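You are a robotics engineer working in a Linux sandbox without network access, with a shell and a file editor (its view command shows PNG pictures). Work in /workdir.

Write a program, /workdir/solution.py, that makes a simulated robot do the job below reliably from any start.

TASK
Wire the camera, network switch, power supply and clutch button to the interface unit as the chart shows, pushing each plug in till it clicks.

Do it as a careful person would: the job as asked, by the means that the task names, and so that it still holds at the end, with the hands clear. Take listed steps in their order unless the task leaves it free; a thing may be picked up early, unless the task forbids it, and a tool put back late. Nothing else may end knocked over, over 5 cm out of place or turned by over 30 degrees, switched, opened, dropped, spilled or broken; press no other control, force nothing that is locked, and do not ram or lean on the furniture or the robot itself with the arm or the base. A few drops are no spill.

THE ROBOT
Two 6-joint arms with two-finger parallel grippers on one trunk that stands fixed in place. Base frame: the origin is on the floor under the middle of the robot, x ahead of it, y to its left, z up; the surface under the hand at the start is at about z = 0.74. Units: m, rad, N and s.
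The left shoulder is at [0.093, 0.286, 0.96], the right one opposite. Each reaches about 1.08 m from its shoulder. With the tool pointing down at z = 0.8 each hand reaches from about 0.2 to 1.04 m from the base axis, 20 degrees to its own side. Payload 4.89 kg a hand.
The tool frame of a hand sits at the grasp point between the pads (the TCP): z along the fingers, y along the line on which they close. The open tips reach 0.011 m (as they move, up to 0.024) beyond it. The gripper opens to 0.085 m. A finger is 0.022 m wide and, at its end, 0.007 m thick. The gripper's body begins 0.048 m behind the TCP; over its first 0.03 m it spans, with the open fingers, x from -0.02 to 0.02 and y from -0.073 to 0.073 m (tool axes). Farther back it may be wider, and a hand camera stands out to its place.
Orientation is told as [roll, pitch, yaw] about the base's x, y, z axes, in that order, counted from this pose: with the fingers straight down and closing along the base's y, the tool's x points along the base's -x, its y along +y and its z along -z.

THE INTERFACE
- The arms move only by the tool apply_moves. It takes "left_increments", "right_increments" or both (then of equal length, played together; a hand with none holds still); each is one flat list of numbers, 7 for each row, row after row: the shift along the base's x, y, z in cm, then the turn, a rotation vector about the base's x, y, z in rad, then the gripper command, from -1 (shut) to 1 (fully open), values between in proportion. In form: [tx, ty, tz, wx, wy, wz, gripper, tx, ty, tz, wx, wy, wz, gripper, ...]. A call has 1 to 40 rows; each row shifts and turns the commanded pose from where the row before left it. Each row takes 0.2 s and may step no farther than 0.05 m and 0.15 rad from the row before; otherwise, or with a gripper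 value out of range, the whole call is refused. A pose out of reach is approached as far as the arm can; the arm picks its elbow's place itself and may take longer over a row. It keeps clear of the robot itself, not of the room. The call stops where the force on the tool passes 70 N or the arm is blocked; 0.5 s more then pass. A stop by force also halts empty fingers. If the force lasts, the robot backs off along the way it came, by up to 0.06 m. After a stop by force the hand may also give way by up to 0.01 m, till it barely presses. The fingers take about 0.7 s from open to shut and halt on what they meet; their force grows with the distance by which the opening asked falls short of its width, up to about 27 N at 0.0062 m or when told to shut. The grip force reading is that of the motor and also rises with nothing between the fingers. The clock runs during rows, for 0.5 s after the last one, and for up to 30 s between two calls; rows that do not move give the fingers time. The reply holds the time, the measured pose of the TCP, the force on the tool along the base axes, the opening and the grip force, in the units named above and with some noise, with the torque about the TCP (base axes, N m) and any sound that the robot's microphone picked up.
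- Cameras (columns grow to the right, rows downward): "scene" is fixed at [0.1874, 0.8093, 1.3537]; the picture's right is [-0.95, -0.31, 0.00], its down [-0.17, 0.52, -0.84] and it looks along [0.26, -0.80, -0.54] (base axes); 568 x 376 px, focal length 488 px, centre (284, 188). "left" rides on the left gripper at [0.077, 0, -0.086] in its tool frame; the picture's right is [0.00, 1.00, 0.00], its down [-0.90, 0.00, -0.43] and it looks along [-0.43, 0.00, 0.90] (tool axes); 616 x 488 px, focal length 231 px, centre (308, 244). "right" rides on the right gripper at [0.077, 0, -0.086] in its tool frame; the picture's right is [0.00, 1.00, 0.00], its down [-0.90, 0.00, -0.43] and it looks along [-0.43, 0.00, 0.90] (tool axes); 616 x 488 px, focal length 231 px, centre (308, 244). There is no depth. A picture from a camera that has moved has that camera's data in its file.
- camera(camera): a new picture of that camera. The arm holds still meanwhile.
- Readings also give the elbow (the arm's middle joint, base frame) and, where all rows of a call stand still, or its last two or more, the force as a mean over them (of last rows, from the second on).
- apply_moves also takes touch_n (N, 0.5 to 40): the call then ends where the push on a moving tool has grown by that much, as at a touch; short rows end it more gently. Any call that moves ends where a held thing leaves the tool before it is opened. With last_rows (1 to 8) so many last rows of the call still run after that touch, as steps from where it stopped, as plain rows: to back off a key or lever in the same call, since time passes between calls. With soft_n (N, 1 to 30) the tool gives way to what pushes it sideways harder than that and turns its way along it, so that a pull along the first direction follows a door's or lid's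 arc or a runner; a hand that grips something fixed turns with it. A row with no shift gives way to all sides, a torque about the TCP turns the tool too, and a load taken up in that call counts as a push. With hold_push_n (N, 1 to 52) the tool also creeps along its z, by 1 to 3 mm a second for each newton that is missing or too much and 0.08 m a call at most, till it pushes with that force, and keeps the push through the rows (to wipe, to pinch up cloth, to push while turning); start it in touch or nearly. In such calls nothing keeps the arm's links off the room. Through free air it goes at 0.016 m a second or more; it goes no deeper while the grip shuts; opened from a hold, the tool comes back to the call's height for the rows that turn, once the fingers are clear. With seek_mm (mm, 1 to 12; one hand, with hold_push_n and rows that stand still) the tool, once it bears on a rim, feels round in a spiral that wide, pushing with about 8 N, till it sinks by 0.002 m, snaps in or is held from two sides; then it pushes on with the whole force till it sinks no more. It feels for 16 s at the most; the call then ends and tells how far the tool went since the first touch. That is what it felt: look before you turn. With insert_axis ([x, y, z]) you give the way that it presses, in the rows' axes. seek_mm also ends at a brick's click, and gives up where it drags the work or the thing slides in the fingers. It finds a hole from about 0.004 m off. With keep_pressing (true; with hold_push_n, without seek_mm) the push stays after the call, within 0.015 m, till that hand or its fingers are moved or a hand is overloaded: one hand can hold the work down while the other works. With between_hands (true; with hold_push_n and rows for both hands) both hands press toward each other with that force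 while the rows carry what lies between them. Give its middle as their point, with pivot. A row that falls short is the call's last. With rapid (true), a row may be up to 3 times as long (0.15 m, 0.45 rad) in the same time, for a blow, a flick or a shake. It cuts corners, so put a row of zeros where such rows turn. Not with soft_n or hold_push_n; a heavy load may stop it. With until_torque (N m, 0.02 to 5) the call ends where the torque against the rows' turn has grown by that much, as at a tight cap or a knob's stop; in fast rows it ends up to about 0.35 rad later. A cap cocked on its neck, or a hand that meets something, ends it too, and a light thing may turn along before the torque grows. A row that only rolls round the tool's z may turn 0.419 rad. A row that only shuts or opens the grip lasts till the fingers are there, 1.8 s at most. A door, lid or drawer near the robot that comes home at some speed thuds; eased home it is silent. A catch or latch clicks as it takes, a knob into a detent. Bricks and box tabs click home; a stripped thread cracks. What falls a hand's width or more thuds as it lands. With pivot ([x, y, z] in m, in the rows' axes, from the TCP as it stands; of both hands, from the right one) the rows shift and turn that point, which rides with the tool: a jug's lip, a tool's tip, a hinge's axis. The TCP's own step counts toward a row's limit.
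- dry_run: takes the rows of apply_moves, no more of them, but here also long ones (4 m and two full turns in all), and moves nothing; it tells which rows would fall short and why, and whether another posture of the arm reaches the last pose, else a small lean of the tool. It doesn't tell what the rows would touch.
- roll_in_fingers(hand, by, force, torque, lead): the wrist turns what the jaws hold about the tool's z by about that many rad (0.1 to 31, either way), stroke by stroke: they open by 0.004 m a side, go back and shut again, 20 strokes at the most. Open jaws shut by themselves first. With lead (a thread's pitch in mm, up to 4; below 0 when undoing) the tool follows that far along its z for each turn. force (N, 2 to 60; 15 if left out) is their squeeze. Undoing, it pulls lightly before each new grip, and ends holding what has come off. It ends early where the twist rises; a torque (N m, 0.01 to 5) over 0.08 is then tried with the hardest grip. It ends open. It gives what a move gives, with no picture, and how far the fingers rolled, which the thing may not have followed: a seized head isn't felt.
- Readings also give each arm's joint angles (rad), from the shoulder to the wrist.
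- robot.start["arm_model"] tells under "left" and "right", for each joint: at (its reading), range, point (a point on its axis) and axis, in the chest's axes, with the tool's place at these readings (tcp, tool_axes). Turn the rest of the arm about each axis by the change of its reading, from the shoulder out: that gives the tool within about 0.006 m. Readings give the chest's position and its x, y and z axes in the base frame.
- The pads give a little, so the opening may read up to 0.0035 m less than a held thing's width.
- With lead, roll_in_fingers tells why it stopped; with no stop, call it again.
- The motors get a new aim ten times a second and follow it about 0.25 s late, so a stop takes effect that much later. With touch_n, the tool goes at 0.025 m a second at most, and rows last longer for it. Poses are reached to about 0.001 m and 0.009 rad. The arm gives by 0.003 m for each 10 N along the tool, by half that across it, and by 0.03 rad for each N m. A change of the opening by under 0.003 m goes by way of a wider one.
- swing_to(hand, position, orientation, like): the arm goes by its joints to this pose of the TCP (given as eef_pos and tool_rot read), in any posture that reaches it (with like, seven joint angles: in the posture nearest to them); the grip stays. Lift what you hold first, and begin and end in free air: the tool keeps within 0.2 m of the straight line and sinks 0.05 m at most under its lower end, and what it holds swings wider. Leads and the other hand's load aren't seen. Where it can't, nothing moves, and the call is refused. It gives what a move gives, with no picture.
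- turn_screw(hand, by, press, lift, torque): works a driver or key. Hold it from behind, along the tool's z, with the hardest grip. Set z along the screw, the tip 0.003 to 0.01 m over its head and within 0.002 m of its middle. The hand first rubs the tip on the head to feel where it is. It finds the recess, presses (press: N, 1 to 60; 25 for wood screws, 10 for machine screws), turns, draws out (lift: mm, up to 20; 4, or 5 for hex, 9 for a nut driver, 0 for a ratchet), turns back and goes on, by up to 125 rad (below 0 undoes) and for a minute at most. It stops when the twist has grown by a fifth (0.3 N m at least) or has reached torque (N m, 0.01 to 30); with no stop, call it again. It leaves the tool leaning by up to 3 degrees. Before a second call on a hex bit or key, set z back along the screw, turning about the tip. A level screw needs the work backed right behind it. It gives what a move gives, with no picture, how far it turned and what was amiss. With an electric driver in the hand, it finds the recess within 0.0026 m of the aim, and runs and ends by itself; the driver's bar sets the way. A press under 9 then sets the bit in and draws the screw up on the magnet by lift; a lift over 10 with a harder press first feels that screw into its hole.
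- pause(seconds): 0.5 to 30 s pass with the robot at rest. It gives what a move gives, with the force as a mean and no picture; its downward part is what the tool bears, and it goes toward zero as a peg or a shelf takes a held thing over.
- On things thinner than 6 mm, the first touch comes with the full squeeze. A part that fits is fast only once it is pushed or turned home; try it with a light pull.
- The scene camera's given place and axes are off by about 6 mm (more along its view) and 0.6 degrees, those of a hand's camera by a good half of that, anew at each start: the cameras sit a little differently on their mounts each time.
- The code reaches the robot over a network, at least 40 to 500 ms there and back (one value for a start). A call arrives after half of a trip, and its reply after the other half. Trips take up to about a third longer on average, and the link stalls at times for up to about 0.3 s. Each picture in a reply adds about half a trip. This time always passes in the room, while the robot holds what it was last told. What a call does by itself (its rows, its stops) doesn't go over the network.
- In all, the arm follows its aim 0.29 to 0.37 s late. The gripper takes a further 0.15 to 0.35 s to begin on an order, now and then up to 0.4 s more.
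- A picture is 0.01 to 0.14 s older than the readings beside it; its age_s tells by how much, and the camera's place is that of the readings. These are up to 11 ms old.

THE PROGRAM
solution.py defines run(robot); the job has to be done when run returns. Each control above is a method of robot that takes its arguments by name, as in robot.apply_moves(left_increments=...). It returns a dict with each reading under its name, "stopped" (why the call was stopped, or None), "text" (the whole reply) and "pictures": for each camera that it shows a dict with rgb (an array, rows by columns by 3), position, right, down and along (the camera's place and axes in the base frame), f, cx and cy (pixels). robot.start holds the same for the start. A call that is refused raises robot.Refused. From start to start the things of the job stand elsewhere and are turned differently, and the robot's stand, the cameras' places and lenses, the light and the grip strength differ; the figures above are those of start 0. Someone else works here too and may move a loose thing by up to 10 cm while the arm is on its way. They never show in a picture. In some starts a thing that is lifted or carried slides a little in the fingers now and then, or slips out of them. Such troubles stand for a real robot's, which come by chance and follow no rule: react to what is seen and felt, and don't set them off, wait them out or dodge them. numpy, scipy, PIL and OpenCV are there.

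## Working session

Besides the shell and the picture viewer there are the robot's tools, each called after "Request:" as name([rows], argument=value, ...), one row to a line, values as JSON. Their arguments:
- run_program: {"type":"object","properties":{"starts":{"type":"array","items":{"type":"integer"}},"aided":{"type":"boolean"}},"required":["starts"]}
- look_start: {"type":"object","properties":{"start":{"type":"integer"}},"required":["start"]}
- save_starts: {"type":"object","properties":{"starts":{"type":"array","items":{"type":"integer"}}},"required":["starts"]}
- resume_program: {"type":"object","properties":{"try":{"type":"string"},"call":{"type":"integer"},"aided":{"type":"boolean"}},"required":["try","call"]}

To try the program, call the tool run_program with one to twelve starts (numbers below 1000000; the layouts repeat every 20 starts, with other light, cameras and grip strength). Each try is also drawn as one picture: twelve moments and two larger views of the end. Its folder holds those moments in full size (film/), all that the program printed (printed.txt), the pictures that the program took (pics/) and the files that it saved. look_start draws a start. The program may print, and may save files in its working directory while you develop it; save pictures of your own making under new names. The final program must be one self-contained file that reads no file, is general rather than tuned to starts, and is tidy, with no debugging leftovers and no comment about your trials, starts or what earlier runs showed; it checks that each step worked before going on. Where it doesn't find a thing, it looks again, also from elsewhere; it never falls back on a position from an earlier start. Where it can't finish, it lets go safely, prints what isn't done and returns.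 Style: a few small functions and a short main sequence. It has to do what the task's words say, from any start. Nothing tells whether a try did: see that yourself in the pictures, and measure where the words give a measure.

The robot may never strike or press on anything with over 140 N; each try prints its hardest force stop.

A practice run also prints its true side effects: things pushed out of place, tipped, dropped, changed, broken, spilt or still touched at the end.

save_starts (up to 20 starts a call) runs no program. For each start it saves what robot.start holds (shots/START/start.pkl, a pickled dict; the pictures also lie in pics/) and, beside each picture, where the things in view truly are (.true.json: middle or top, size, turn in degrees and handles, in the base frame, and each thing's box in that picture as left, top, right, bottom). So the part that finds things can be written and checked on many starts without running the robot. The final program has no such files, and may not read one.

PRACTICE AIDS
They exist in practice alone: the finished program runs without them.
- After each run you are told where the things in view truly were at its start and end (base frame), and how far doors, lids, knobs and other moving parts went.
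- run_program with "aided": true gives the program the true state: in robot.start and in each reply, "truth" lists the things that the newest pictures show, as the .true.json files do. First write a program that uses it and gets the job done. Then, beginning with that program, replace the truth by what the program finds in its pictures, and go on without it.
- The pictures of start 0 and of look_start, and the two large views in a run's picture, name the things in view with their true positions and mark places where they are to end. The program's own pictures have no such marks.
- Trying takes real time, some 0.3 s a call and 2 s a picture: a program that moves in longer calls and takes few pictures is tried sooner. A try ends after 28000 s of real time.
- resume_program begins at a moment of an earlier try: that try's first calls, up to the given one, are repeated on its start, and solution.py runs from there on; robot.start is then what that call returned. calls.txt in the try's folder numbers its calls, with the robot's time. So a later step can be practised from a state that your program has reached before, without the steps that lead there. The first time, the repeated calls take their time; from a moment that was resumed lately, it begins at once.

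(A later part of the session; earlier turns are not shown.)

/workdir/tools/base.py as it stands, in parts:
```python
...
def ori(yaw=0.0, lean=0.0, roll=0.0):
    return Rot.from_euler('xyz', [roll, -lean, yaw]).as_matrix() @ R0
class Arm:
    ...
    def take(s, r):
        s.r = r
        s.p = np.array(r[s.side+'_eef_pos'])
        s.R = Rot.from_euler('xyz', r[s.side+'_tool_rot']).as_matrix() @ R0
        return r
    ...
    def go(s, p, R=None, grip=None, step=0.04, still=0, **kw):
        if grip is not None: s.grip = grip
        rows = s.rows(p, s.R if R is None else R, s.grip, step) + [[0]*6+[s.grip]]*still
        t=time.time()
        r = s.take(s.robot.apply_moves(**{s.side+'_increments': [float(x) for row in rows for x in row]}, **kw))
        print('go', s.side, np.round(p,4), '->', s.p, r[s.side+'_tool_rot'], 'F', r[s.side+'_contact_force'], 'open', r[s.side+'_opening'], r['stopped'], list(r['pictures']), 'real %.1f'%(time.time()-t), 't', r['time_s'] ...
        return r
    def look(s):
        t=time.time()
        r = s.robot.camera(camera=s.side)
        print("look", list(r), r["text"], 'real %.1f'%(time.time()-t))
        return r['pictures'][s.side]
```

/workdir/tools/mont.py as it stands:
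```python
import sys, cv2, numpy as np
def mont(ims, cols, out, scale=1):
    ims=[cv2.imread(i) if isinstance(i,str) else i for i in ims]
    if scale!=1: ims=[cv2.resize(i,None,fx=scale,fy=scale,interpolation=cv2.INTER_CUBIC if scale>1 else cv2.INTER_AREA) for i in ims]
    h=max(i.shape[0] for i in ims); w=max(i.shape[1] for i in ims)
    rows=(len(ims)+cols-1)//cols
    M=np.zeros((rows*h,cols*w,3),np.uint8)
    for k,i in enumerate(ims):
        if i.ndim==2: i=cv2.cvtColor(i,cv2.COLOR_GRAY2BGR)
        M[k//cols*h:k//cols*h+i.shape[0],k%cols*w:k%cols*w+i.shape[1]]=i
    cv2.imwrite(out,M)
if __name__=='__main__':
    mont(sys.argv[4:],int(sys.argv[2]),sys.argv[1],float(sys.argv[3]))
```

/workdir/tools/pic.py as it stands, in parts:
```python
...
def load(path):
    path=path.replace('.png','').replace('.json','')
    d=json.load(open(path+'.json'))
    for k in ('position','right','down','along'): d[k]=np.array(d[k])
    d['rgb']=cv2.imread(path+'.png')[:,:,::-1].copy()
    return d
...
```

View /workdir/v/a.png

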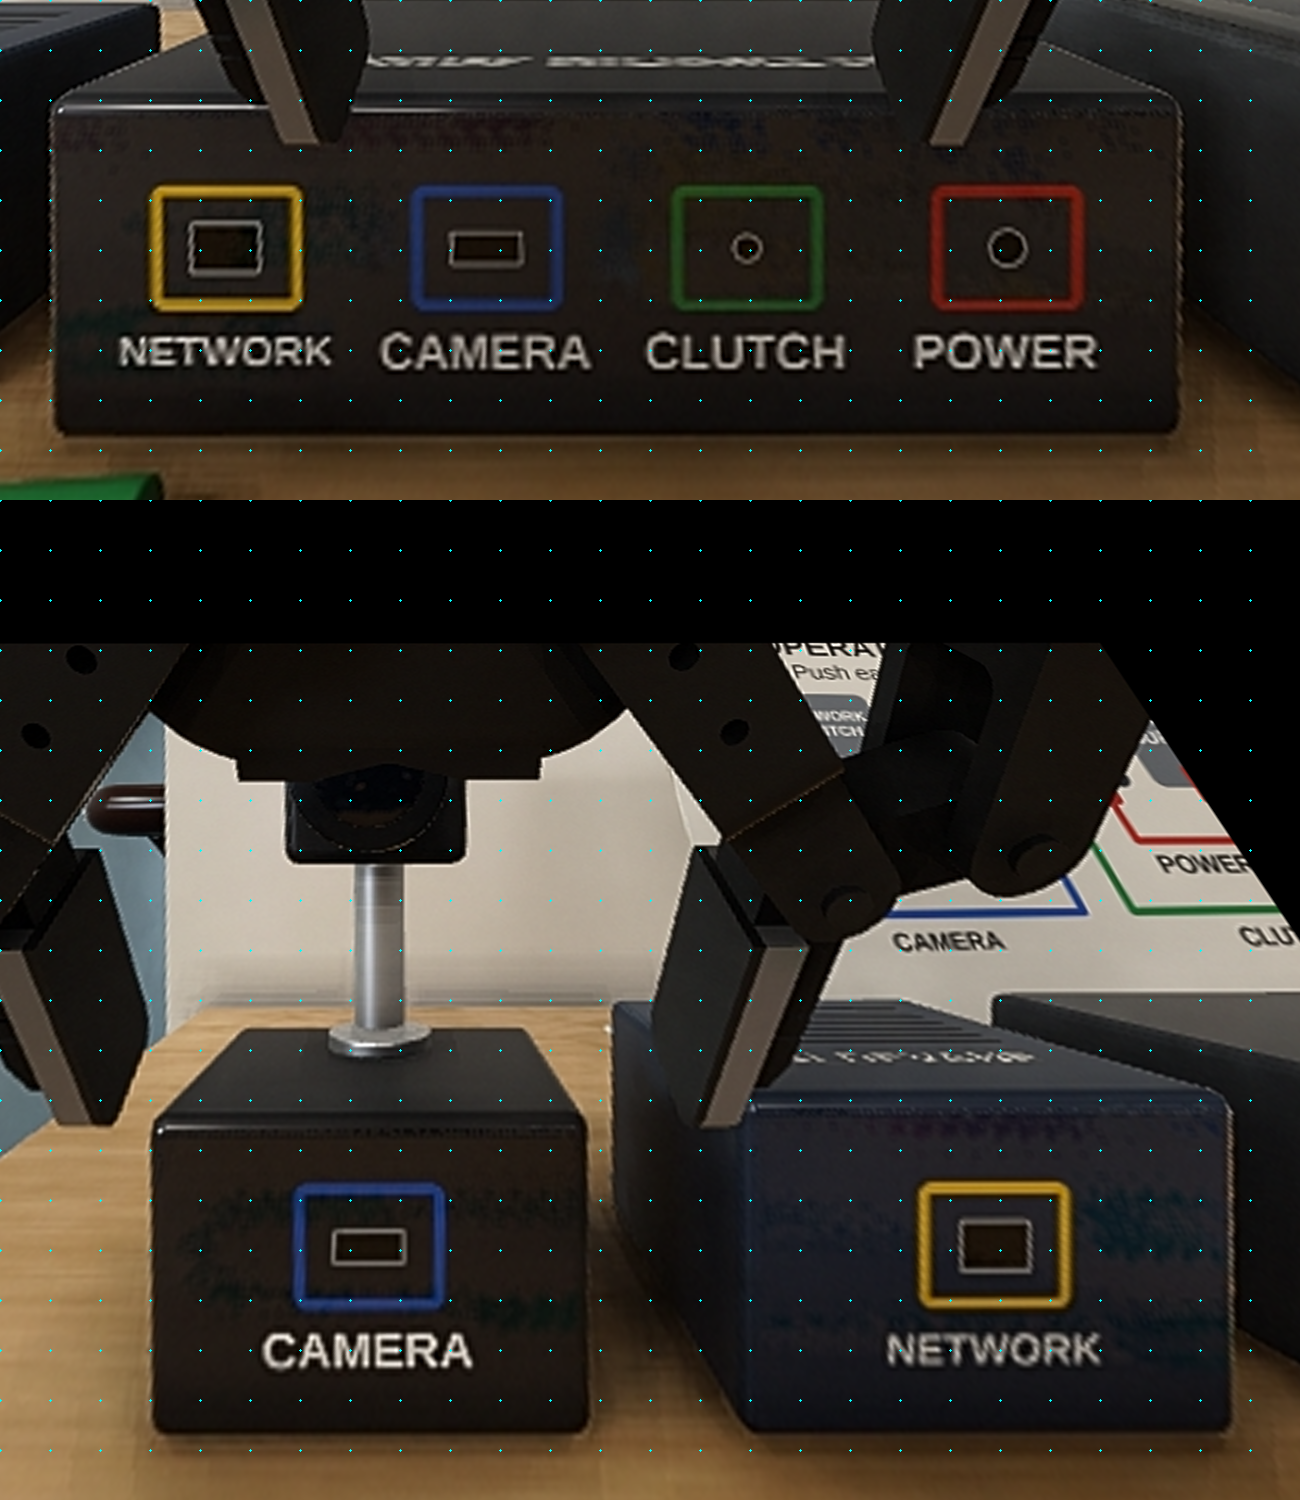

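View /workdir/v/b.png

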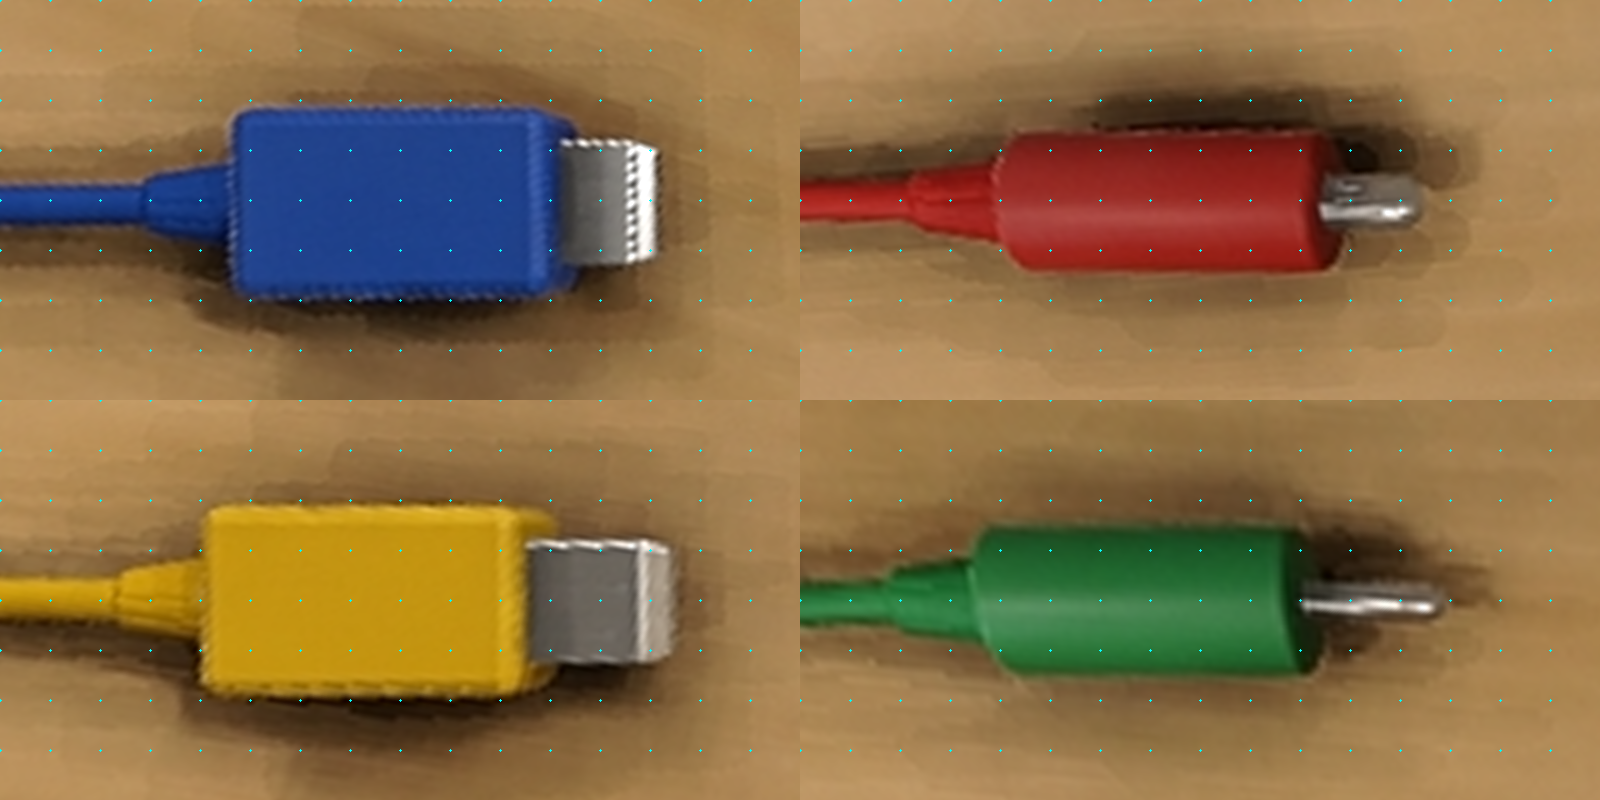

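```bash
cd /workdir; sed -i 's/        print("look".*$//' tools/base.py; cat tools/base.py > solution.py; cat >> solution.py <<'E'
def raw(A, d, n=1, still=0, **kw):
    rows=[[*(np.array(d)*100/n),0,0,0,A.grip]]*n+[[0]*6+[A.grip]]*still
    p=A.p
    r=A.take(A.robot.apply_moves(**{A.side+'_increments':[float(x) for row in rows for x in row]},**kw))
    print('raw',d,'moved',np.round((A.p-p)*1000,1),A.p,r[A.side+'_tool_rot'],r['time_s'])
def run(robot):
    L, R = Arm(robot,'left'), Arm(robot,'right')
    for A,y in ((R,0.0),(L,0.2)):
        for yaw,lean,roll,d in ((0,0.6,0,0.0),(0.6,0.5,0,0),(-0.6,0.5,0,0),(0,0.15,0,0),(0,0.6,0.5,0),(0,0.6,-0.5,0)):
            A.go([0.50,y,0.84],ori(yaw,lean,roll),still=2); A.look()
        if A is R: R.go([0.45,-0.25,1.0], ori(0,0.0))
    L.go([0.50,0.12,0.80],ori(0,0.3))
    for i in range(2): raw(L,(0,0,0))
    for i in range(4): raw(L,(0,0.0005,0))
    for i in range(4): raw(L,(0,-0.0005,0))
    for i in range(3): raw(L,(0,0,0.001))
    for i in range(3): raw(L,(0,0,-0.001))
    for i in range(3): raw(L,(0.001,0,0))
    for i in range(3): raw(L,(-0.001,0,0))
    for i in range(4): L.go([0.50,0.13,0.80],ori(0,0.3))
    for g in (0,-0.2,-0.4,-0.6,-1,1):
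        L.go(L.p,grip=g,still=4)
    print(L.r['text'])
E
```

```text
(no output)
```

Request:
run_program(starts=[0], aided=true)

```text
start 0: the program ran to its end; ended at 76 s after 58 calls; force stops 0; side effects: none; picture: runs/005_start0/film.png
truly, at the start (base frame, m): blue lead middle [0.416, -0.094, 0.743]; blue plug middle [0.387, 0.067, 0.747], turned 19.0 degrees; blue plug middle [0.339, 0.05, 0.747], turned 19.0 degrees; yellow lead middle [0.495, -0.057, 0.743]; yellow plug middle [0.499, 0.079, 0.747], turned 9.0 degrees; yellow plug middle [0.449, 0.071, 0.747], turned 9.0 degrees; red lead middle [0.376, 0.281, 0.743]; red plug middle [0.391, 0.148, 0.747], turned 176.0 degrees; red plug middle [0.341, 0.151, 0.747], turned 176.0 degrees; green lead middle [0.5, 0.353, 0.743]; green plug middle [0.539, 0.192, 0.747], turned -175.0 degrees; green plug middle [0.489, 0.187, 0.747], turned -175.0 degrees
truly, at the end (base frame, m): blue lead middle [0.416, -0.094, 0.743]; blue plug middle [0.387, 0.067, 0.747], turned 19.0 degrees; blue plug middle [0.339, 0.05, 0.747], turned 19.0 degrees; yellow lead middle [0.495, -0.057, 0.743]; yellow plug middle [0.499, 0.079, 0.747], turned 9.0 degrees; yellow plug middle [0.449, 0.071, 0.747], turned 9.0 degrees; red lead middle [0.376, 0.281, 0.743]; red plug middle [0.391, 0.148, 0.747], turned 176.0 degrees; red plug middle [0.341, 0.151, 0.747], turned 176.0 degrees; green lead middle [0.5, 0.353, 0.743]; green plug middle [0.539, 0.192, 0.747], turned -175.0 degrees; green plug middle [0.489, 0.187, 0.747], turned -175.0 degrees; wiring chart middle [0.837, 0.067, 0.873], turned -84.0 degrees; thumb nut middle [0.53, -0.48, 0.747], turned -90.0 degrees; gear cover middle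 [0.63, -0.49, 0.76], turned -90.0 degrees; thumb nut middle [0.53, -0.54, 0.747], turned -90.0 degrees
9 0.2 0. ] [0.502  0.1192 0.8   ] [-0.002, -0.304, -0.005] 55.2
raw (-0.001, 0, 0) moved [0. 0. 0.] [0.502  0.1192 0.8   ] [-0.002, -0.306, -0.005] 56.2
raw (-0.001, 0, 0) moved [-1.6 -0.4 -0.1] [0.5004 0.1188 0.7999] [-0.002, -0.306, -0.005] 57.1
raw (-0.001, 0, 0) moved [-1.4  0.7 -0.1] [0.499  0.1195 0.7998] [-0.003, -0.306, -0.005] 58.1
go left [0.5  0.13 0.8 ] -> [0.4998 0.1291 0.8   ] [0.003, -0.293, 0.002] F [0.2, 0.0, -0.8] open 0.0853 None [] real 0.5 t 59.1
go left [0.5  0.13 0.8 ] -> [0.5001 0.1305 0.8001] [-0.004, -0.305, 0.005] F [0.2, -0.1, 0.9] open 0.0853 None [] real 0.4 t 60.0
go left [0.5  0.13 0.8 ] -> [0.4991 0.1301 0.7997] [0.005, -0.302, -0.007] F [-0.2, 0.3, 0.2] open 0.0853 None [] real 0.4 t 61.0
go left [0.5  0.13 0.8 ] -> [0.5007 0.1295 0.7999] [0.004, -0.293, 0.002] F [0.0, -0.3, -0.1] open 0.0853 None [] real 0.4 t 62.0
go left [0.5007 0.1295 0.7999] -> [0.5007 0.1295 0.8   ] [0.0, -0.295, 0.004] F [0.7, 0.9, 0.1] open 0.0425 None [] real 0.9 t 64.5
go left [0.5007 0.1295 0.8   ] -> [0.5007 0.1295 0.8   ] [0.0, -0.295, 0.004] F [0.4, 0.1, 0.5] open 0.0344 None [] real 0.9 t 66.7
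go left [0.5007 0.1295 0.8   ] -> [0.5007 0.1295 0.8   ] [0.0, -0.295, 0.004] F [-0.6, 0.4, -0.1] open 0.0249 None [] real 0.7 t 68.6
go left [0.5007 0.1295 0.8   ] -> [0.5007 0.1295 0.8   ] [0.0, -0.295, 0.004] F [-0.3, -1.3, 0.9] open 0.0169 None [] real 0.7 t 70.8
go left [0.5007 0.1295 0.8   ] -> [0.5007 0.1295 0.8   ] [0.0, -0.295, 0.004] F [0.4, -0.3, 1.1] open 0.0 None [] real 1.0 t 73.0
go left [0.5007 0.1295 0.8   ] -> [0.5007 0.1295 0.8   ] [0.0, -0.295, 0.004] F [-0.2, 1.1, 0.4] open 0.0852 None [] real 0.9 t 75.7
time_s: 75.7
left_eef_pos: [0.5007, 0.1295, 0.8]
left_tool_rot: [0.0, -0.295, 0.004]
left_contact_force: [-0.2, 1.1, 0.4]
left_mean force: [0.05, 0.08, 0.1]
left_torque: [-0.02, -0.04, -0.02]
left_opening: 0.0852
left_grasp_force: 0.0
left_joint angles: [0.377, 0.41, 0.0, 2.239, 2.923, 1.679, 0.365]
left_elbow: [0.2157, 0.352, 1.3513]
right_eef_pos: [0.4527, -0.2531, 1.0001]
right_tool_rot: [-0.004, 0.001, 0.0]
right_contact_force: [-0.4, 0.6, -0.2]
right_mean force: [0.14, -0.07, -0.03]
right_torque: [-0.01, -0.03, 0.03]
right_opening: 0.085
right_grasp_force: 0.1
right_joint angles: [0.084, -0.145, 0.0, 2.075, 1.929, 1.574, 0.084]
right_elbow: [-0.0004, -0.4197, 1.3835]
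left joints allow a turn about the tool's z of: [3.316, -2.618]
chest position: [-0.0, 0.0, 0.96]
chest axes: [[1.0, 0.0, 0.0], [0.0, 1.0, 0.0], [0.0, 0.0, 1.0]]
```

```bash
cd /workdir; cat runs/005_start0/printed.txt; cat runs/005_start0/calls.txt | head -8;  python3 tools/mont.py v/a.png 4 0.75 $(ls runs/005_start0/pics/*.png | grep -v 000_ | head -12)
```

```text
go right [0.5  0.   0.84] -> [ 0.4995 -0.0009  0.8439] [-0.002, -0.604, -0.004] F [0.6, -0.3, -0.5] open 0.085 None [] real 1.0 t 2.6
go right [0.5  0.   0.84] -> [0.5003 0.0013 0.8374] [0.003, -0.502, 0.602] F [0.3, 0.2, -0.1] open 0.085 None [] real 0.8 t 4.9
go right [0.5  0.   0.84] -> [0.5004 0.001  0.8398] [0.0, -0.497, -0.602] F [0.2, 0.0, 0.2] open 0.085 None [] real 1.2 t 8.2
go right [0.5  0.   0.84] -> [ 0.5    -0.0009  0.8395] [0.0, -0.148, 0.005] F [-0.6, -0.9, -0.7] open 0.085 None [] real 0.9 t 10.7
go right [0.5  0.   0.84] -> [ 5.001e-01 -5.000e-04  8.405e-01] [0.503, -0.597, -0.004] F [0.1, -1.2, 0.9] open 0.085 None [] real 1.0 t 13.2
go right [0.5  0.   0.84] -> [4.997e-01 4.000e-04 8.380e-01] [-0.499, -0.602, 0.003] F [-0.9, -1.0, -0.8] open 0.085 None [] real 1.2 t 16.1
go right [ 0.45 -0.25  1.  ] -> [ 0.4525 -0.253   1.0004] [0.0, -0.003, 0.0] F [0.9, -0.6, -0.3] open 0.085 None [] real 0.9 t 18.7
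go left [0.5  0.2  0.84] -> [0.4993 0.201  0.8406] [0.002, -0.6, 0.002] F [0.2, 0.2, 0.2] open 0.0853 None [] real 1.2 t 21.4
go left [0.5  0.2  0.84] -> [0.5003 0.2004 0.8397] [0.002, -0.506, 0.595] F [0.3, 0.1, -0.5] open 0.0853 None [] real 0.8 t 23.7
go left [0.5  0.2  0.84] -> [0.5008 0.1994 0.8388] [0.002, -0.496, -0.599] F [0.1, -0.4, 0.0] open 0.0853 None [] real 1.3 t 27.1
go left [0.5  0.2  0.84] -> [0.5004 0.1999 0.8405] [-0.005, -0.15, -0.004] F [-0.3, -0.5, 0.2] open 0.0853 None [] real 0.9 t 29.6
go left [0.5  0.2  0.84] -> [0.4985 0.1991 0.8415] [0.494, -0.599, 0.009] F [0.4, 0.5, -0.5] open 0.0853 None [] real 1.0 t 32.1
go left [0.5  0.2  0.84] -> [0.5023 0.2022 0.8383] [-0.499, -0.599, 0.003] F [0.4, -0.4, 0.8] open 0.0853 None [] real 1.2 t 35.0
go left [0.5  0.12 0.8 ] -> [0.4978 0.1182 0.7986] [-0.002, -0.304, -0.004] F [-0.1, -0.3, 0.0] open 0.0853 None [] real 0.7 t 36.9
raw (0, 0, 0) moved [-0.4  0.3  0.2] [0.4974 0.1185 0.7988] [-0.002, -0.305, -0.005] 37.9
raw (0, 0, 0) moved [0. 0. 0.] [0.4974 0.1185 0.7988] [-0.002, -0.305, -0.005] 38.8
raw (0, 0.0005, 0) moved [-0.3  1.   0.2] [0.4971 0.1195 0.799 ] [-0.004, -0.305, -0.005] 39.8
raw (0, 0.0005, 0) moved [1.  0.6 0.8] [0.4981 0.1201 0.7998] [-0.002, -0.303, -0.005] 40.8
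raw (0, 0.0005, 0) moved [0.7 0.  0.1] [0.4988 0.1201 0.7999] [-0.002, -0.303, -0.005] 41.7
raw (0, 0.0005, 0) moved [0. 0. 0.] [0.4988 0.1201 0.7999] [-0.002, -0.305, -0.005] 42.7
raw (0, -0.0005, 0) moved [0.8 1.5 0. ] [0.4996 0.1216 0.7999] [-0.002, -0.305, -0.005] 43.7
raw (0, -0.0005, 0) moved [ 0.3 -1.2  0.2] [0.4999 0.1204 0.8001] [-0.002, -0.305, -0.005] 44.6
raw (0, -0.0005, 0) moved [-0.9 -0.1 -0.9] [0.499  0.1203 0.7992] [-0.002, -0.305, -0.005] 45.6
raw (0, -0.0005, 0) moved [ 0.8 -1.  -0.1] [0.4998 0.1193 0.7991] [-0.002, -0.304, -0.005] 46.5
raw (0, 0, 0.001) moved [-0.2  0.2  1.5] [0.4996 0.1195 0.8006] [-0.002, -0.304, -0.005] 47.5
raw (0, 0, 0.001) moved [0.1 0.  1. ] [0.4997 0.1195 0.8016] [-0.002, -0.304, -0.005] 48.5
raw (0, 0, 0.001) moved [-0.1 -1.1  1.1] [0.4996 0.1184 0.8027] [-0.002, -0.304, -0.005] 49.4
raw (0, 0, -0.001) moved [-0.6 -0.2 -1. ] [0.499  0.1182 0.8017] [-0.002, -0.305, -0.005] 50.4
raw (0, 0, -0.001) moved [ 0.3  0.2 -0.6] [0.4993 0.1184 0.8011] [-0.002, -0.305, -0.005] 51.4
raw (0, 0, -0.001) moved [-0.3  0.9 -1.2] [0.499  0.1193 0.7999] [-0.003, -0.305, -0.005] 52.3
raw (0.001, 0, 0) moved [0.8 0.2 0.1] [0.4998 0.1195 0.8   ] [-0.002, -0.304, -0.005] 53.3
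raw (0.001, 0, 0) moved [ 1.3 -0.5  0. ] [0.5011 0.119  0.8   ] [-0.002, -0.304, -0.005] 54.2
raw (0.001, 0, 0) moved [0.9 0.2 0. ] [0.502  0.1192 0.8   ] [-0.002, -0.304, -0.005] 55.2
raw (-0.001, 0, 0) moved [0. 0. 0.] [0.502  0.1192 0.8   ] [-0.002, -0.306, -0.005] 56.2
raw (-0.001, 0, 0) moved [-1.6 -0.4 -0.1] [0.5004 0.1188 0.7999] [-0.002, -0.306, -0.005] 57.1
raw (-0.001, 0, 0) moved [-1.4  0.7 -0.1] [0.499  0.1195 0.7998] [-0.003, -0.306, -0.005] 58.1
go left [0.5  0.13 0.8 ] -> [0.4998 0.1291 0.8   ] [0.003, -0.293, 0.002] F [0.2, 0.0, -0.8] open 0.0853 None [] real 0.5 t 59.1
go left [0.5  0.13 0.8 ] -> [0.5001 0.1305 0.8001] [-0.004, -0.305, 0.005] F [0.2, -0.1, 0.9] open 0.0853 None [] real 0.4 t 60.0
go left [0.5  0.13 0.8 ] -> [0.4991 0.1301 0.7997] [0.005, -0.302, -0.007] F [-0.2, 0.3, 0.2] open 0.0853 None [] real 0.4 t 61.0
go left [0.5  0.13 0.8 ] -> [0.5007 0.1295 0.7999] [0.004, -0.293, 0.002] F [0.0, -0.3, -0.1] open 0.0853 None [] real 0.4 t 62.0
go left [0.5007 0.1295 0.7999] -> [0.5007 0.1295 0.8   ] [0.0, -0.295, 0.004] F [0.7, 0.9, 0.1] open 0.0425 None [] real 0.9 t 64.5
go left [0.5007 0.1295 0.8   ] -> [0.5007 0.1295 0.8   ] [0.0, -0.295, 0.004] F [0.4, 0.1, 0.5] open 0.0344 None [] real 0.9 t 66.7
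go left [0.5007 0.1295 0.8   ] -> [0.5007 0.1295 0.8   ] [0.0, -0.295, 0.004] F [-0.6, 0.4, -0.1] open 0.0249 None [] real 0.7 t 68.6
go left [0.5007 0.1295 0.8   ] -> [0.5007 0.1295 0.8   ] [0.0, -0.295, 0.004] F [-0.3, -1.3, 0.9] open 0.0169 None [] real 0.7 t 70.8
go left [0.5007 0.1295 0.8   ] -> [0.5007 0.1295 0.8   ] [0.0, -0.295, 0.004] F [0.4, -0.3, 1.1] open 0.0 None [] real 1.0 t 73.0
go left [0.5007 0.1295 0.8   ] -> [0.5007 0.1295 0.8   ] [0.0, -0.295, 0.004] F [-0.2, 1.1, 0.4] open 0.0852 None [] real 0.9 t 75.7
time_s: 75.7
left_eef_pos: [0.5007, 0.1295, 0.8]
left_tool_rot: [0.0, -0.295, 0.004]
left_contact_force: [-0.2, 1.1, 0.4]
left_mean force: [0.05, 0.08, 0.1]
left_torque: [-0.02, -0.04, -0.02]
left_opening: 0.0852
left_grasp_force: 0.0
left_joint angles: [0.377, 0.41, 0.0, 2.239, 2.923, 1.679, 0.365]
left_elbow: [0.2157, 0.352, 1.3513]
right_eef_pos: [0.4527, -0.2531, 1.0001]
right_tool_rot: [-0.004, 0.001, 0.0]
right_contact_force: [-0.4, 0.6, -0.2]
right_mean force: [0.14, -0.07, -0.03]
right_torque: [-0.01, -0.03, 0.03]
right_opening: 0.085
right_grasp_force: 0.1
right_joint angles: [0.084, -0.145, 0.0, 2.075, 1.929, 1.574, 0.084]
right_elbow: [-0.0004, -0.4197, 1.3835]
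left joints allow a turn about the tool's z of: [3.316, -2.618]
chest position: [-0.0, 0.0, 0.96]
chest axes: [[1.0, 0.0, 0.0], [0.0, 1.0, 0.0], [0.0, 0.0, 1.0]]
1 2.6 s apply_moves
2 2.7 s camera
3 4.9 s apply_moves
4 5.0 s camera
5 8.2 s apply_moves
6 8.3 s camera
7 10.7 s apply_moves
8 10.8 s camera
```

View /workdir/v/a.png

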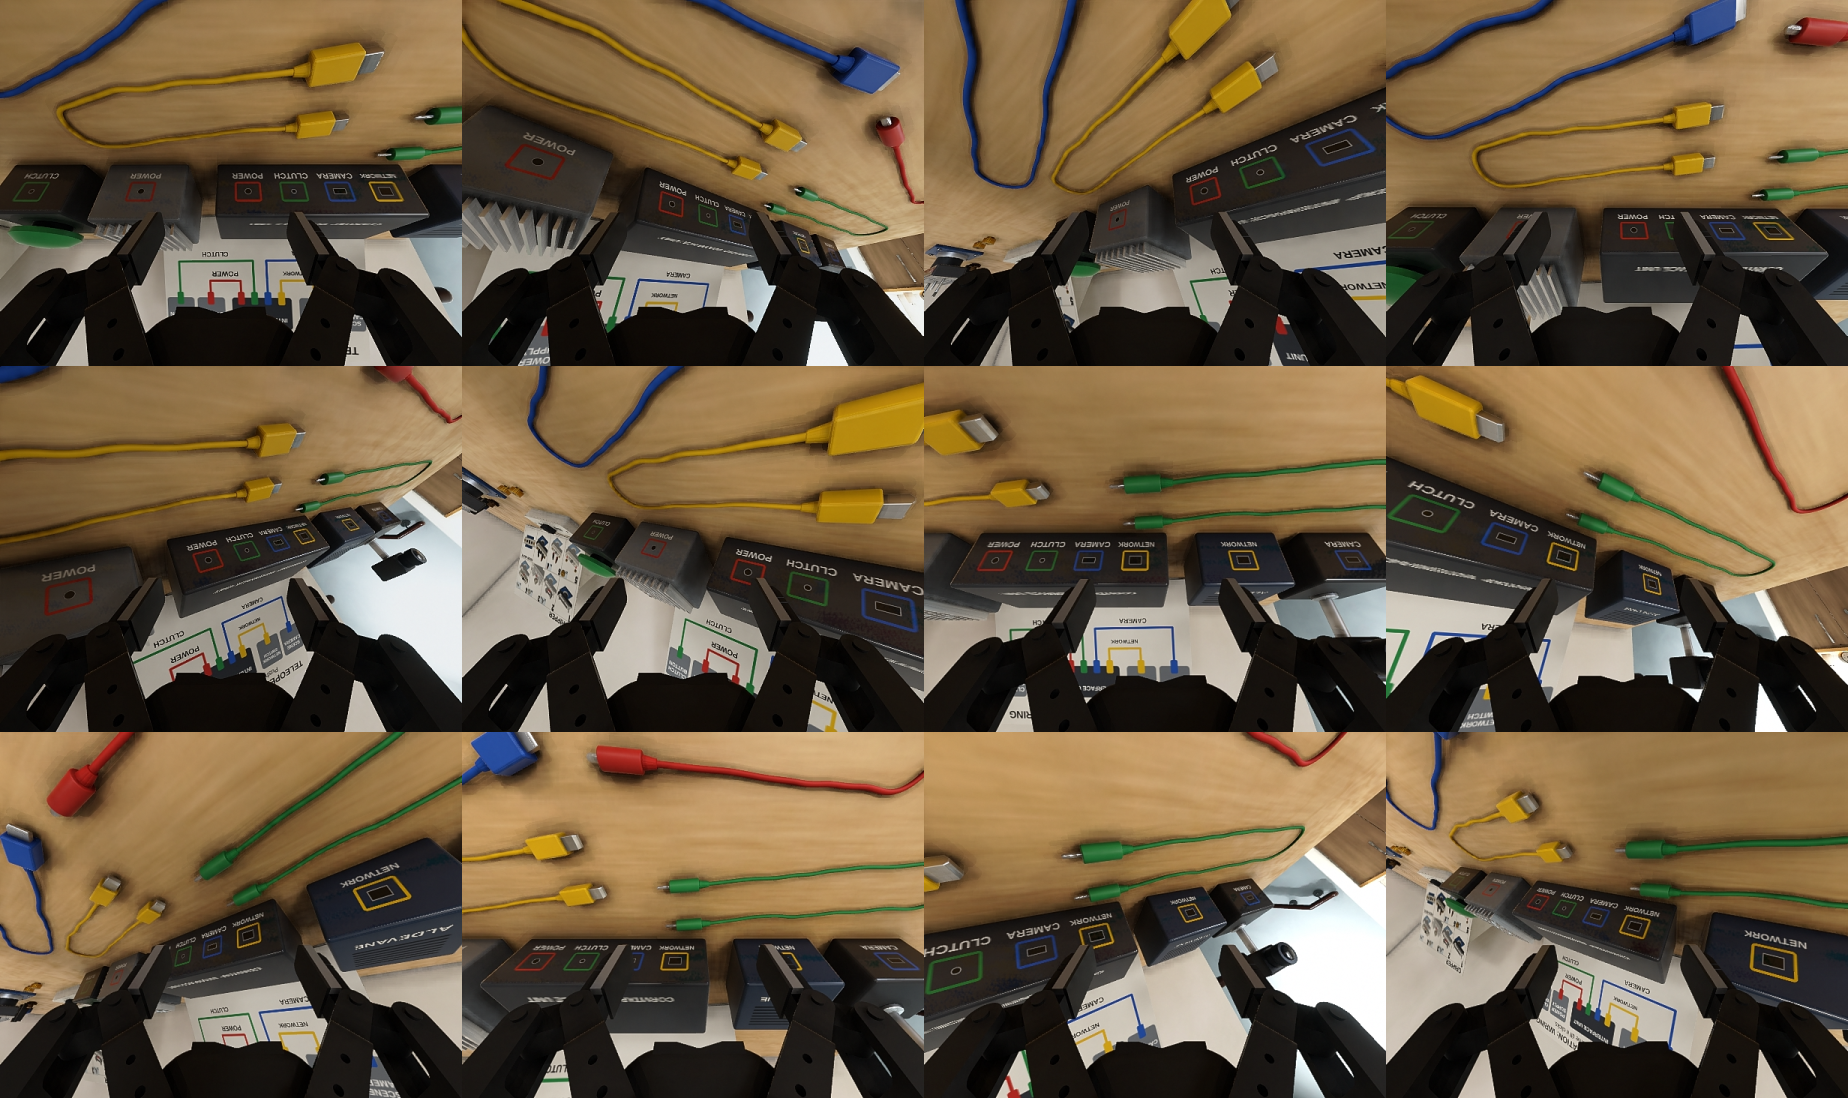

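```bash
cd /workdir; mkdir -p src; cat > src/a_head.py <<'E'
"""Wire the camera, switch, power supply and clutch button to the interface unit."""
import cv2
import numpy as np
from scipy import ndimage
from scipy.optimize import least_squares
from scipy.spatial.transform import Rotation

X, Y, Z = np.eye(3)
TOOL_DOWN = np.diag([-1.0, 1.0, -1.0])
TABLE_Z = 0.74
SOCKET_Z = TABLE_Z + 0.038
FRAME_HALF = (0.014, 0.0115)      # a socket's coloured frame, to the middle of its line
UNIT_PITCH = 0.052                # between the sockets of the interface unit
UNIT_ORDER = ("red", "green", "blue", "yellow")     # its sockets, toward +y
DEVICE = {"blue": "camera", "yellow": "network switch", "red": "power supply", "green": "clutch button"}
SIDE = {"blue": "left", "yellow": "left", "red": "right", "green": "right"}


def unit(v):
    return v / np.linalg.norm(v)


def turn(rotvec):
    return Rotation.from_rotvec(rotvec).as_matrix()


def tool_axes(yaw=0.0, lean=0.0, roll=0.0):
    """The fingers point down, lean ahead by `lean`, and the hand faces the heading `yaw`."""
    return turn(yaw * Z) @ turn(roll * X) @ turn(-lean * Y) @ TOOL_DOWN


class View:
    """A picture with its camera; `mount` corrects the camera's place and turn, in its own axes."""

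    def __init__(self, picture, mount):
        self.picture = picture
        self.rgb = np.asarray(picture["rgb"], np.float32)
        self.f, self.centre = picture["f"], np.array([picture["cx"], picture["cy"]]) - 0.5
        self.remount(mount)

    def remount(self, mount):
        axes = np.stack([self.picture[k] for k in ("right", "down", "along")], 1)
        self.place = np.asarray(self.picture["position"]) + axes @ mount[:3]
        self.axes = axes @ turn(mount[3:])
        return self

    def project(self, points):
        q = (points - self.place) @ self.axes
        return self.centre + self.f * q[..., :2] / np.maximum(q[..., 2:], 1e-4)

    def rays(self, pixels):
        q = (pixels - self.centre) / self.f
        return q @ self.axes[:, :2].T + self.axes[:, 2]

    def sample(self, image, points):
        """The image's values at a two-dimensional array of points in space."""
        uv = self.project(points).astype(np.float32)
        return cv2.remap(image, uv[..., 0], uv[..., 1], cv2.INTER_LINEAR)


def grid(origin, row_axis, rows, column_axis, columns):
    return origin + rows[:, None, None] * row_axis + columns[None, :, None] * column_axis

E
cat > src/b_sockets.py <<'E'

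# ---------------------------------------------------------------- sockets

def frame_colour(rgb, colour):
    """How strongly each pixel has the colour of a socket's frame."""
    r, g, b = np.moveaxis(rgb, -1, 0)
    if colour == "red":
        return r - np.maximum(g, b) - np.maximum(g - b, 0)
    if colour == "green":
        return g - np.maximum(r, b)
    return b - np.maximum(r, g) if colour == "blue" else np.minimum(r, g) - b


def frame_scores(view, colour, xs, ys):
    """For a socket at each x and y (1 mm apart): the contrast of the weakest side of its frame."""
    image = frame_colour(view.rgb, colour)
    scores = []
    for x in xs:
        face = view.sample(image, grid(x * X + SOCKET_Z * Z, Z, np.arange(-22, 23) * 0.001, Y, ys))
        sides = []
        for axis, size, half in ((0, (21, 3), 11), (1, (3, 17), 14)):
            line = cv2.blur(face, size)
            ridge = line - np.maximum(np.roll(line, 4, axis), np.roll(line, -4, axis))
            ridge = ndimage.maximum_filter1d(ridge, 3, axis)
            sides += [np.roll(ridge, half, axis), np.roll(ridge, -half, axis)]
        scores.append(np.min(sides, 0)[18:27].max(0))
    return np.array(scores)


def find_unit(view):
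    """Rough places of the four sockets of the interface unit, or None."""
    xs, ys = np.arange(0.38, 0.85, 0.004), view.place[1] + np.arange(-400, 400) * 0.001
    scores = [np.roll(ndimage.maximum_filter1d(frame_scores(view, colour, xs, ys), 5, 1),
                      -round(k * UNIT_PITCH * 1000), 1) for k, colour in enumerate(UNIT_ORDER)]
    scores = np.sqrt(np.clip(scores, 0, 25))
    i, j = np.unravel_index(scores.sum(0).argmax(), scores.shape[1:])
    if np.sort(scores[:, i, j])[1] < 1.7:
        return None
    return {(colour, "unit"): np.array([xs[i], ys[j] + k * UNIT_PITCH, SOCKET_Z])
            for k, colour in enumerate(UNIT_ORDER)}


def find_device(view, colour, unit_socket):
    """Rough place of the other socket of this colour, in line with the unit's, or None."""
    xs, ys = unit_socket[0] + np.arange(-0.024, 0.025, 0.004), view.place[1] + np.arange(-250, 250) * 0.001
    scores = frame_scores(view, colour, xs, ys) * (abs(ys - unit_socket[1]) > 0.08)
    i, j = np.unravel_index(ndimage.uniform_filter(scores, 3).argmax(), scores.shape)
    return np.array([xs[i], ys[j], SOCKET_Z]) if scores[i, j] > 4 else None


def line_middle(profile, steps, near, reach):
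    """Where a bright line crosses the profile within `reach` of `near`, or None."""
    wide = abs(steps - near) < reach + 0.003
    profile, steps = profile[wide], steps[wide]
    peak = np.where(abs(steps - near) < reach, profile, -np.inf).argmax()
    close = abs(steps - steps[peak]) < 0.0035
    floor = max(profile[close][0], profile[close][-1])
    if profile[peak] - floor < 5:
        return None
    weight = np.maximum(profile - floor - 0.3 * (profile[peak] - floor), 0) * close
    return weight @ steps / weight.sum()


def frame_pixel(view, colour, place):
    """The pixel of the middle of the frame near `place`, or None unless all four sides show."""
    to_camera = view.place - place
    if -to_camera[0] < 0.4 * np.linalg.norm(to_camera) or np.linalg.norm(to_camera) > 0.33:
        return None
    image, steps = frame_colour(view.rgb, colour), np.arange(-120, 121) * 0.0002
    for reach in (0.006, 0.002):
        face = view.sample(image, grid(place, Z, steps, Y, steps))
        profiles = face[abs(steps) < 0.007].mean(0), face[:, abs(steps) < 0.009].mean(1)
        for profile, half, axis in zip(profiles, FRAME_HALF, (Y, Z)):
            low, high = (line_middle(profile, steps, s * half, reach) for s in (-1, 1))
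            if low is None or high is None or abs(high - low - 2 * half) > 0.0018:
                return None
            place = place + axis * (low + high) / 2
    return view.project(place)


def adjust(views, sockets, mounts):
    """Fit the sockets' places and both cameras' mounts to all sightings; gives the sightings' counts."""
    seen = [(side, view, key, frame_pixel(view.remount(mounts[side]), key[0], place))
            for side, view in views for key, place in sockets.items()]
    seen = [s for s in seen if s[3] is not None]
    first = np.array(list(sockets.values()))

    def unpack(v):
        return dict(zip(mounts, v[:12].reshape(2, 6))), dict(zip(sockets, first + v[12:].reshape(-1, 3)))

    def misfit(v):
        mount, place = unpack(v)
        for side, view in views:
            view.remount(mount[side])
        pixels = [(view.project(place[key]) - pixel) / 0.25 for _, view, key, pixel in seen]
        heights = np.array([p[2] for p in place.values()])
        return np.concatenate(pixels + [v[:12] / np.tile([0.004] * 3 + [0.008] * 3, 2), v[12:] / 0.03,
                                        (heights - heights.mean()) / 0.0003])

    fit = least_squares(misfit, np.zeros(12 + first.size), loss="soft_l1", x_scale=0.001)
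    for old, new in zip((mounts, sockets), unpack(fit.x)):
        old.update(new)
    errors = np.linalg.norm(fit.fun[:2 * len(seen)].reshape(-1, 2), axis=1)
    return [(side, key, error) for (side, _, key, _), error in zip(seen, errors)]

E
cat > tools/t_sock.py <<'E'
import glob,time,sys
exec(open('src/a_head.py').read()+open('src/b_sockets.py').read())
from tools.pic import load
fs=sorted(f for r in ('004','005') for f in glob.glob(f'runs/{r}_start0/pics/*.png') if '000_' not in f)
views=[(f.split('_')[-1][:-4],View(load(f),np.zeros(6))) for f in fs]
t=time.time(); S=find_unit(views[0][1]); print(S,time.time()-t)
for c in UNIT_ORDER:
    S[c,'dev']=find_device(views[1][1] if SIDE[c]=='right' else views[5][1],c,S[c,'unit']); print(c,S[c,'dev'])
np.set_printoptions(precision=2,suppress=True,linewidth=150)
for vs in (views,views[:11],views[10:]):
    M={'left':np.zeros(6),'right':np.zeros(6)}; S2=dict(S)
    for it in range(2):
        t=time.time(); e=adjust(vs,S2,M)
    print(len(e),np.sort([x[2]*.25 for x in e])[[len(e)//2,-3,-2,-1]],time.time()-t)
    for k in M: print(k,M[k]*1000)
    print(np.array(list(S2.values())).T*1000)
E
python3 -m tools.t_sock
```

```text
{('red', 'unit'): array([0.572 , 0.0252, 0.778 ]), ('green', 'unit'): array([0.572 , 0.0772, 0.778 ]), ('blue', 'unit'): array([0.572 , 0.1292, 0.778 ]), ('yellow', 'unit'): array([0.572 , 0.1812, 0.778 ])} 3.852571487426758
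red [ 0.564  -0.1028  0.778 ]
green [ 0.564  -0.2288  0.778 ]
blue [0.564  0.4264 0.778 ]
yellow [0.56   0.3024 0.778 ]
93 [0.2  0.58 0.68 0.69] 5.217719554901123
left [-2.28 -0.53  2.25 -1.89  5.62  1.08]
right [ 3.66  1.38  2.21  4.97 -1.05 -0.07]
[[ 565.5   565.49  565.51  565.48  565.29  565.49  565.05  565.18]
 [  22.43   74.4   126.41  178.43  -99.61 -224.79  425.19  300.46]
 [ 779.98  779.95  779.91  779.85  780.12  780.19  779.81  779.91]]
43 [0.14 0.34 0.36 0.48] 2.3251659870147705
left [-2.68 -0.39  2.15  0.77  5.14  1.03]
right [ 3.    1.04  2.3   4.51 -0.4   0.09]
[[ 565.35  565.42  565.39  565.31  565.36  565.59  564.77  564.97]
 [  21.9    73.9   125.88  177.97 -100.19 -225.39  424.72  299.96]
 [ 779.75  779.65  779.69  779.68  779.8   779.74  779.66  779.68]]
56 [0.22 0.39 0.44 0.44] 3.0044143199920654
left [-1.51 -0.41  3.2  -1.87  1.26  1.56]
right [ 4.06  1.3   1.89  4.48 -1.63 -1.  ]
[[ 565.35  565.22  565.1   564.98  565.48  566.08  564.12  565.15]
 [  22.74   74.77  126.68  178.45  -99.6  -225.56  421.64  299.49]
 [ 780.12  780.12  780.09  780.07  780.13  780.18  780.25  779.99]]
```

```bash
cd /workdir; sed -i 's/TABLE_Z + 0.038/TABLE_Z + 0.04/' src/a_head.py; cat > tools/t_lens.py <<'E'
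exec(open('tools/t_sock.py').read().split('for vs in')[0])
M={'left':np.zeros(6),'right':np.zeros(6)}
for it in range(2): adjust(views,S,M)
seen=[(i,side,v,k,frame_pixel(v.remount(M[side]),k[0],p)) for i,(side,v) in enumerate(views) for k,p in S.items()]
seen=[s for s in seen if s[4] is not None]
keys=list(S); first=np.array(list(S.values()))
def res(v,use,sel):
    ex=v[36:]*use; out=[]
    for i,side,vw,k,px in seen:
        if not sel(i): continue
        vw.remount(v[:6] if side=='left' else v[6:12])
        P=first[keys.index(k)]+v[12:36].reshape(-1,3)[keys.index(k)]
        q=(P-vw.place)@vw.axes; q=q[:2]/q[2]
        out.append(vw.centre+ex[:2]*100+vw.f*(1+ex[2])*q*(1+ex[3]*(q@q))-px)
    return np.concatenate(out+[v*1.0])
for sel in (lambda i:True, lambda i:i>=10):
  for use in ([0,0,0,0],[1,1,0,0],[0,0,1,0],[0,0,0,1],[1,1,1,1]):
    f=least_squares(res,np.zeros(40),args=(np.array(use),sel),x_scale=0.001)
    print(use,np.sqrt(np.mean(f.fun[:-40]**2)).round(3),f.x[36:]*100,f.x[:12]*1000, (first+f.x[12:36].reshape(-1,3))[0]*1000)
f=least_squares(res,np.zeros(40),args=(np.zeros(4),lambda i:True),x_scale=0.001)
r=f.fun[:-40].reshape(-1,2)
for i in range(len(views)):
    m=np.array([s[0]==i for s in seen]); print(i,views[i][0],r[m].T.tolist() and np.round(r[m].T,1).tolist())
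E
python3 -m tools.t_lens
```

```text
{('red', 'unit'): array([0.56  , 0.0142, 0.78  ]), ('green', 'unit'): array([0.56  , 0.0662, 0.78  ]), ('blue', 'unit'): array([0.56  , 0.1182, 0.78  ]), ('yellow', 'unit'): array([0.56  , 0.1702, 0.78  ])} 4.252033472061157
red [ 0.564  -0.1028  0.78  ]
green [ 0.564  -0.2288  0.78  ]
blue [0.564  0.4264 0.78  ]
yellow [0.56   0.3024 0.78  ]
[0, 0, 0, 0] 0.186 [0. 0. 0. 0.] [-2.19 -0.57  2.31 -2.15  5.47  1.11  3.76  1.38  2.19  4.96 -1.37 -0.28] [565.53  22.49 779.97]
[1, 1, 0, 0] 0.185 [0.15 0.07 0.   0.  ] [-2.04 -0.54  2.31 -2.28  5.51  1.13  3.9   1.38  2.21  4.7  -1.27 -0.27] [565.53  22.52 779.97]
[0, 0, 1, 0] 0.185 [ 0.    0.   -0.17  0.  ] [-2.19 -0.54  2.55 -2.01  5.51  1.07  3.77  1.41  2.43  5.04 -1.44 -0.26] [565.5   22.48 780.01]
[0, 0, 0, 1] 0.186 [0.   0.   0.   0.01] [-2.19 -0.57  2.3  -2.17  5.48  1.11  3.76  1.38  2.18  4.95 -1.37 -0.28] [565.53  22.49 779.97]
[1, 1, 1, 1] 0.184 [ 0.16  0.01 -0.18 -0.  ] [-2.04 -0.51  2.55 -1.95  5.57  1.08  3.91  1.41  2.45  4.98 -1.34 -0.25] [565.5   22.52 780.01]
[0, 0, 0, 0] 0.168 [0. 0. 0. 0.] [-1.36 -0.41  3.17 -1.78  0.67  1.48  4.11  1.44  1.91  5.   -1.8  -1.25] [565.3   22.75 780.2 ]
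[1, 1, 0, 0] 0.166 [ 0.46 -0.04  0.    0.  ] [-1.14 -0.44  2.86 -1.56  1.54  1.3   4.29  1.46  2.21  5.06 -0.79 -1.42] [565.19  22.72 780.27]
[0, 0, 1, 0] 0.168 [ 0.    0.   -0.07  0.  ] [-1.43 -0.41  3.25 -1.76  1.04  1.4   4.17  1.44  1.99  5.02 -2.14 -1.18] [565.31  22.74 780.2 ]
[0, 0, 0, 1] 0.168 [0.   0.   0.   0.01] [-1.36 -0.41  3.16 -1.79  0.67  1.46  4.11  1.44  1.89  4.99 -1.81 -1.24] [565.3   22.75 780.2 ]
[1, 1, 1, 1] 0.166 [ 0.49 -0.15 -0.32 -0.16] [-1.36 -0.45  3.43 -1.03  2.88  1.2   4.51  1.45  2.82  5.6  -1.9  -1.32] [565.17  22.69 780.27]
0 right [[0.1, 0.1, 0.2, 0.2], [0.0, 0.0, -0.0, 0.1]]
1 right [[-0.2, 0.1, -0.1], [-0.1, -0.2, 0.0]]
2 right [[0.0, 0.0, 0.1, 0.0, -0.1], [0.1, 0.2, 0.1, 0.1, 0.2]]
3 right [[0.2, 0.1, 0.1, 0.1, 0.1], [0.2, 0.3, 0.3, 0.2, 0.2]]
4 right [[0.1, -0.1, -0.3, -0.4, -0.0, -0.1], [-0.1, -0.1, -0.2, -0.3, -0.3, -0.3]]
5 left [[-0.0, -0.1], [0.0, 0.2]]
6 left [[-0.1, -0.0, -0.2, -0.1], [-0.1, -0.2, -0.2, 0.0]]
7 left [[-0.2, -0.3, -0.2, -0.2, -0.1], [-0.0, 0.0, -0.0, -0.2, 0.1]]
8 left [[], []]
9 left [[0.2, 0.1, -0.1], [-0.1, 0.0, 0.1]]
10 right [[-0.1, -0.2, -0.2, -0.2, -0.2, -0.0], [0.1, 0.1, 0.2, 0.1, 0.1, 0.1]]
11 right [[-0.2, -0.3, -0.3, -0.2], [0.1, 0.0, 0.0, 0.1]]
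12 right [[0.3, 0.3, 0.4, 0.1], [-0.1, -0.0, 0.0, -0.1]]
13 right [[0.2, 0.3, 0.4, 0.1], [-0.0, 0.2, 0.3, -0.1]]
14 right [[-0.0, -0.1, -0.1, -0.1, 0.1], [0.2, 0.2, 0.2, 0.1, 0.2]]
15 right [[0.1, -0.0, -0.2, 0.1, 0.1], [-0.5, -0.5, -0.5, -0.4, -0.3]]
16 left [[-0.2, -0.1, 0.0, 0.1, 0.2, 0.3], [0.2, 0.2, 0.2, 0.1, 0.0, 0.1]]
17 left [[0.5, 0.5, 0.4, 0.3], [0.3, 0.2, 0.1, 0.1]]
18 left [[-0.2, -0.2, -0.2, -0.0], [-0.0, 0.0, 0.0, 0.1]]
19 left [[0.1, 0.1, 0.2, 0.1], [-0.1, 0.0, 0.1, 0.1]]
20 left [[-0.2, -0.1, -0.1, -0.2, -0.0], [-0.1, -0.1, -0.2, -0.1, -0.1]]
21 left [[-0.2, -0.2, -0.1, -0.1, 0.1], [-0.3, -0.3, -0.2, -0.3, -0.1]]
```

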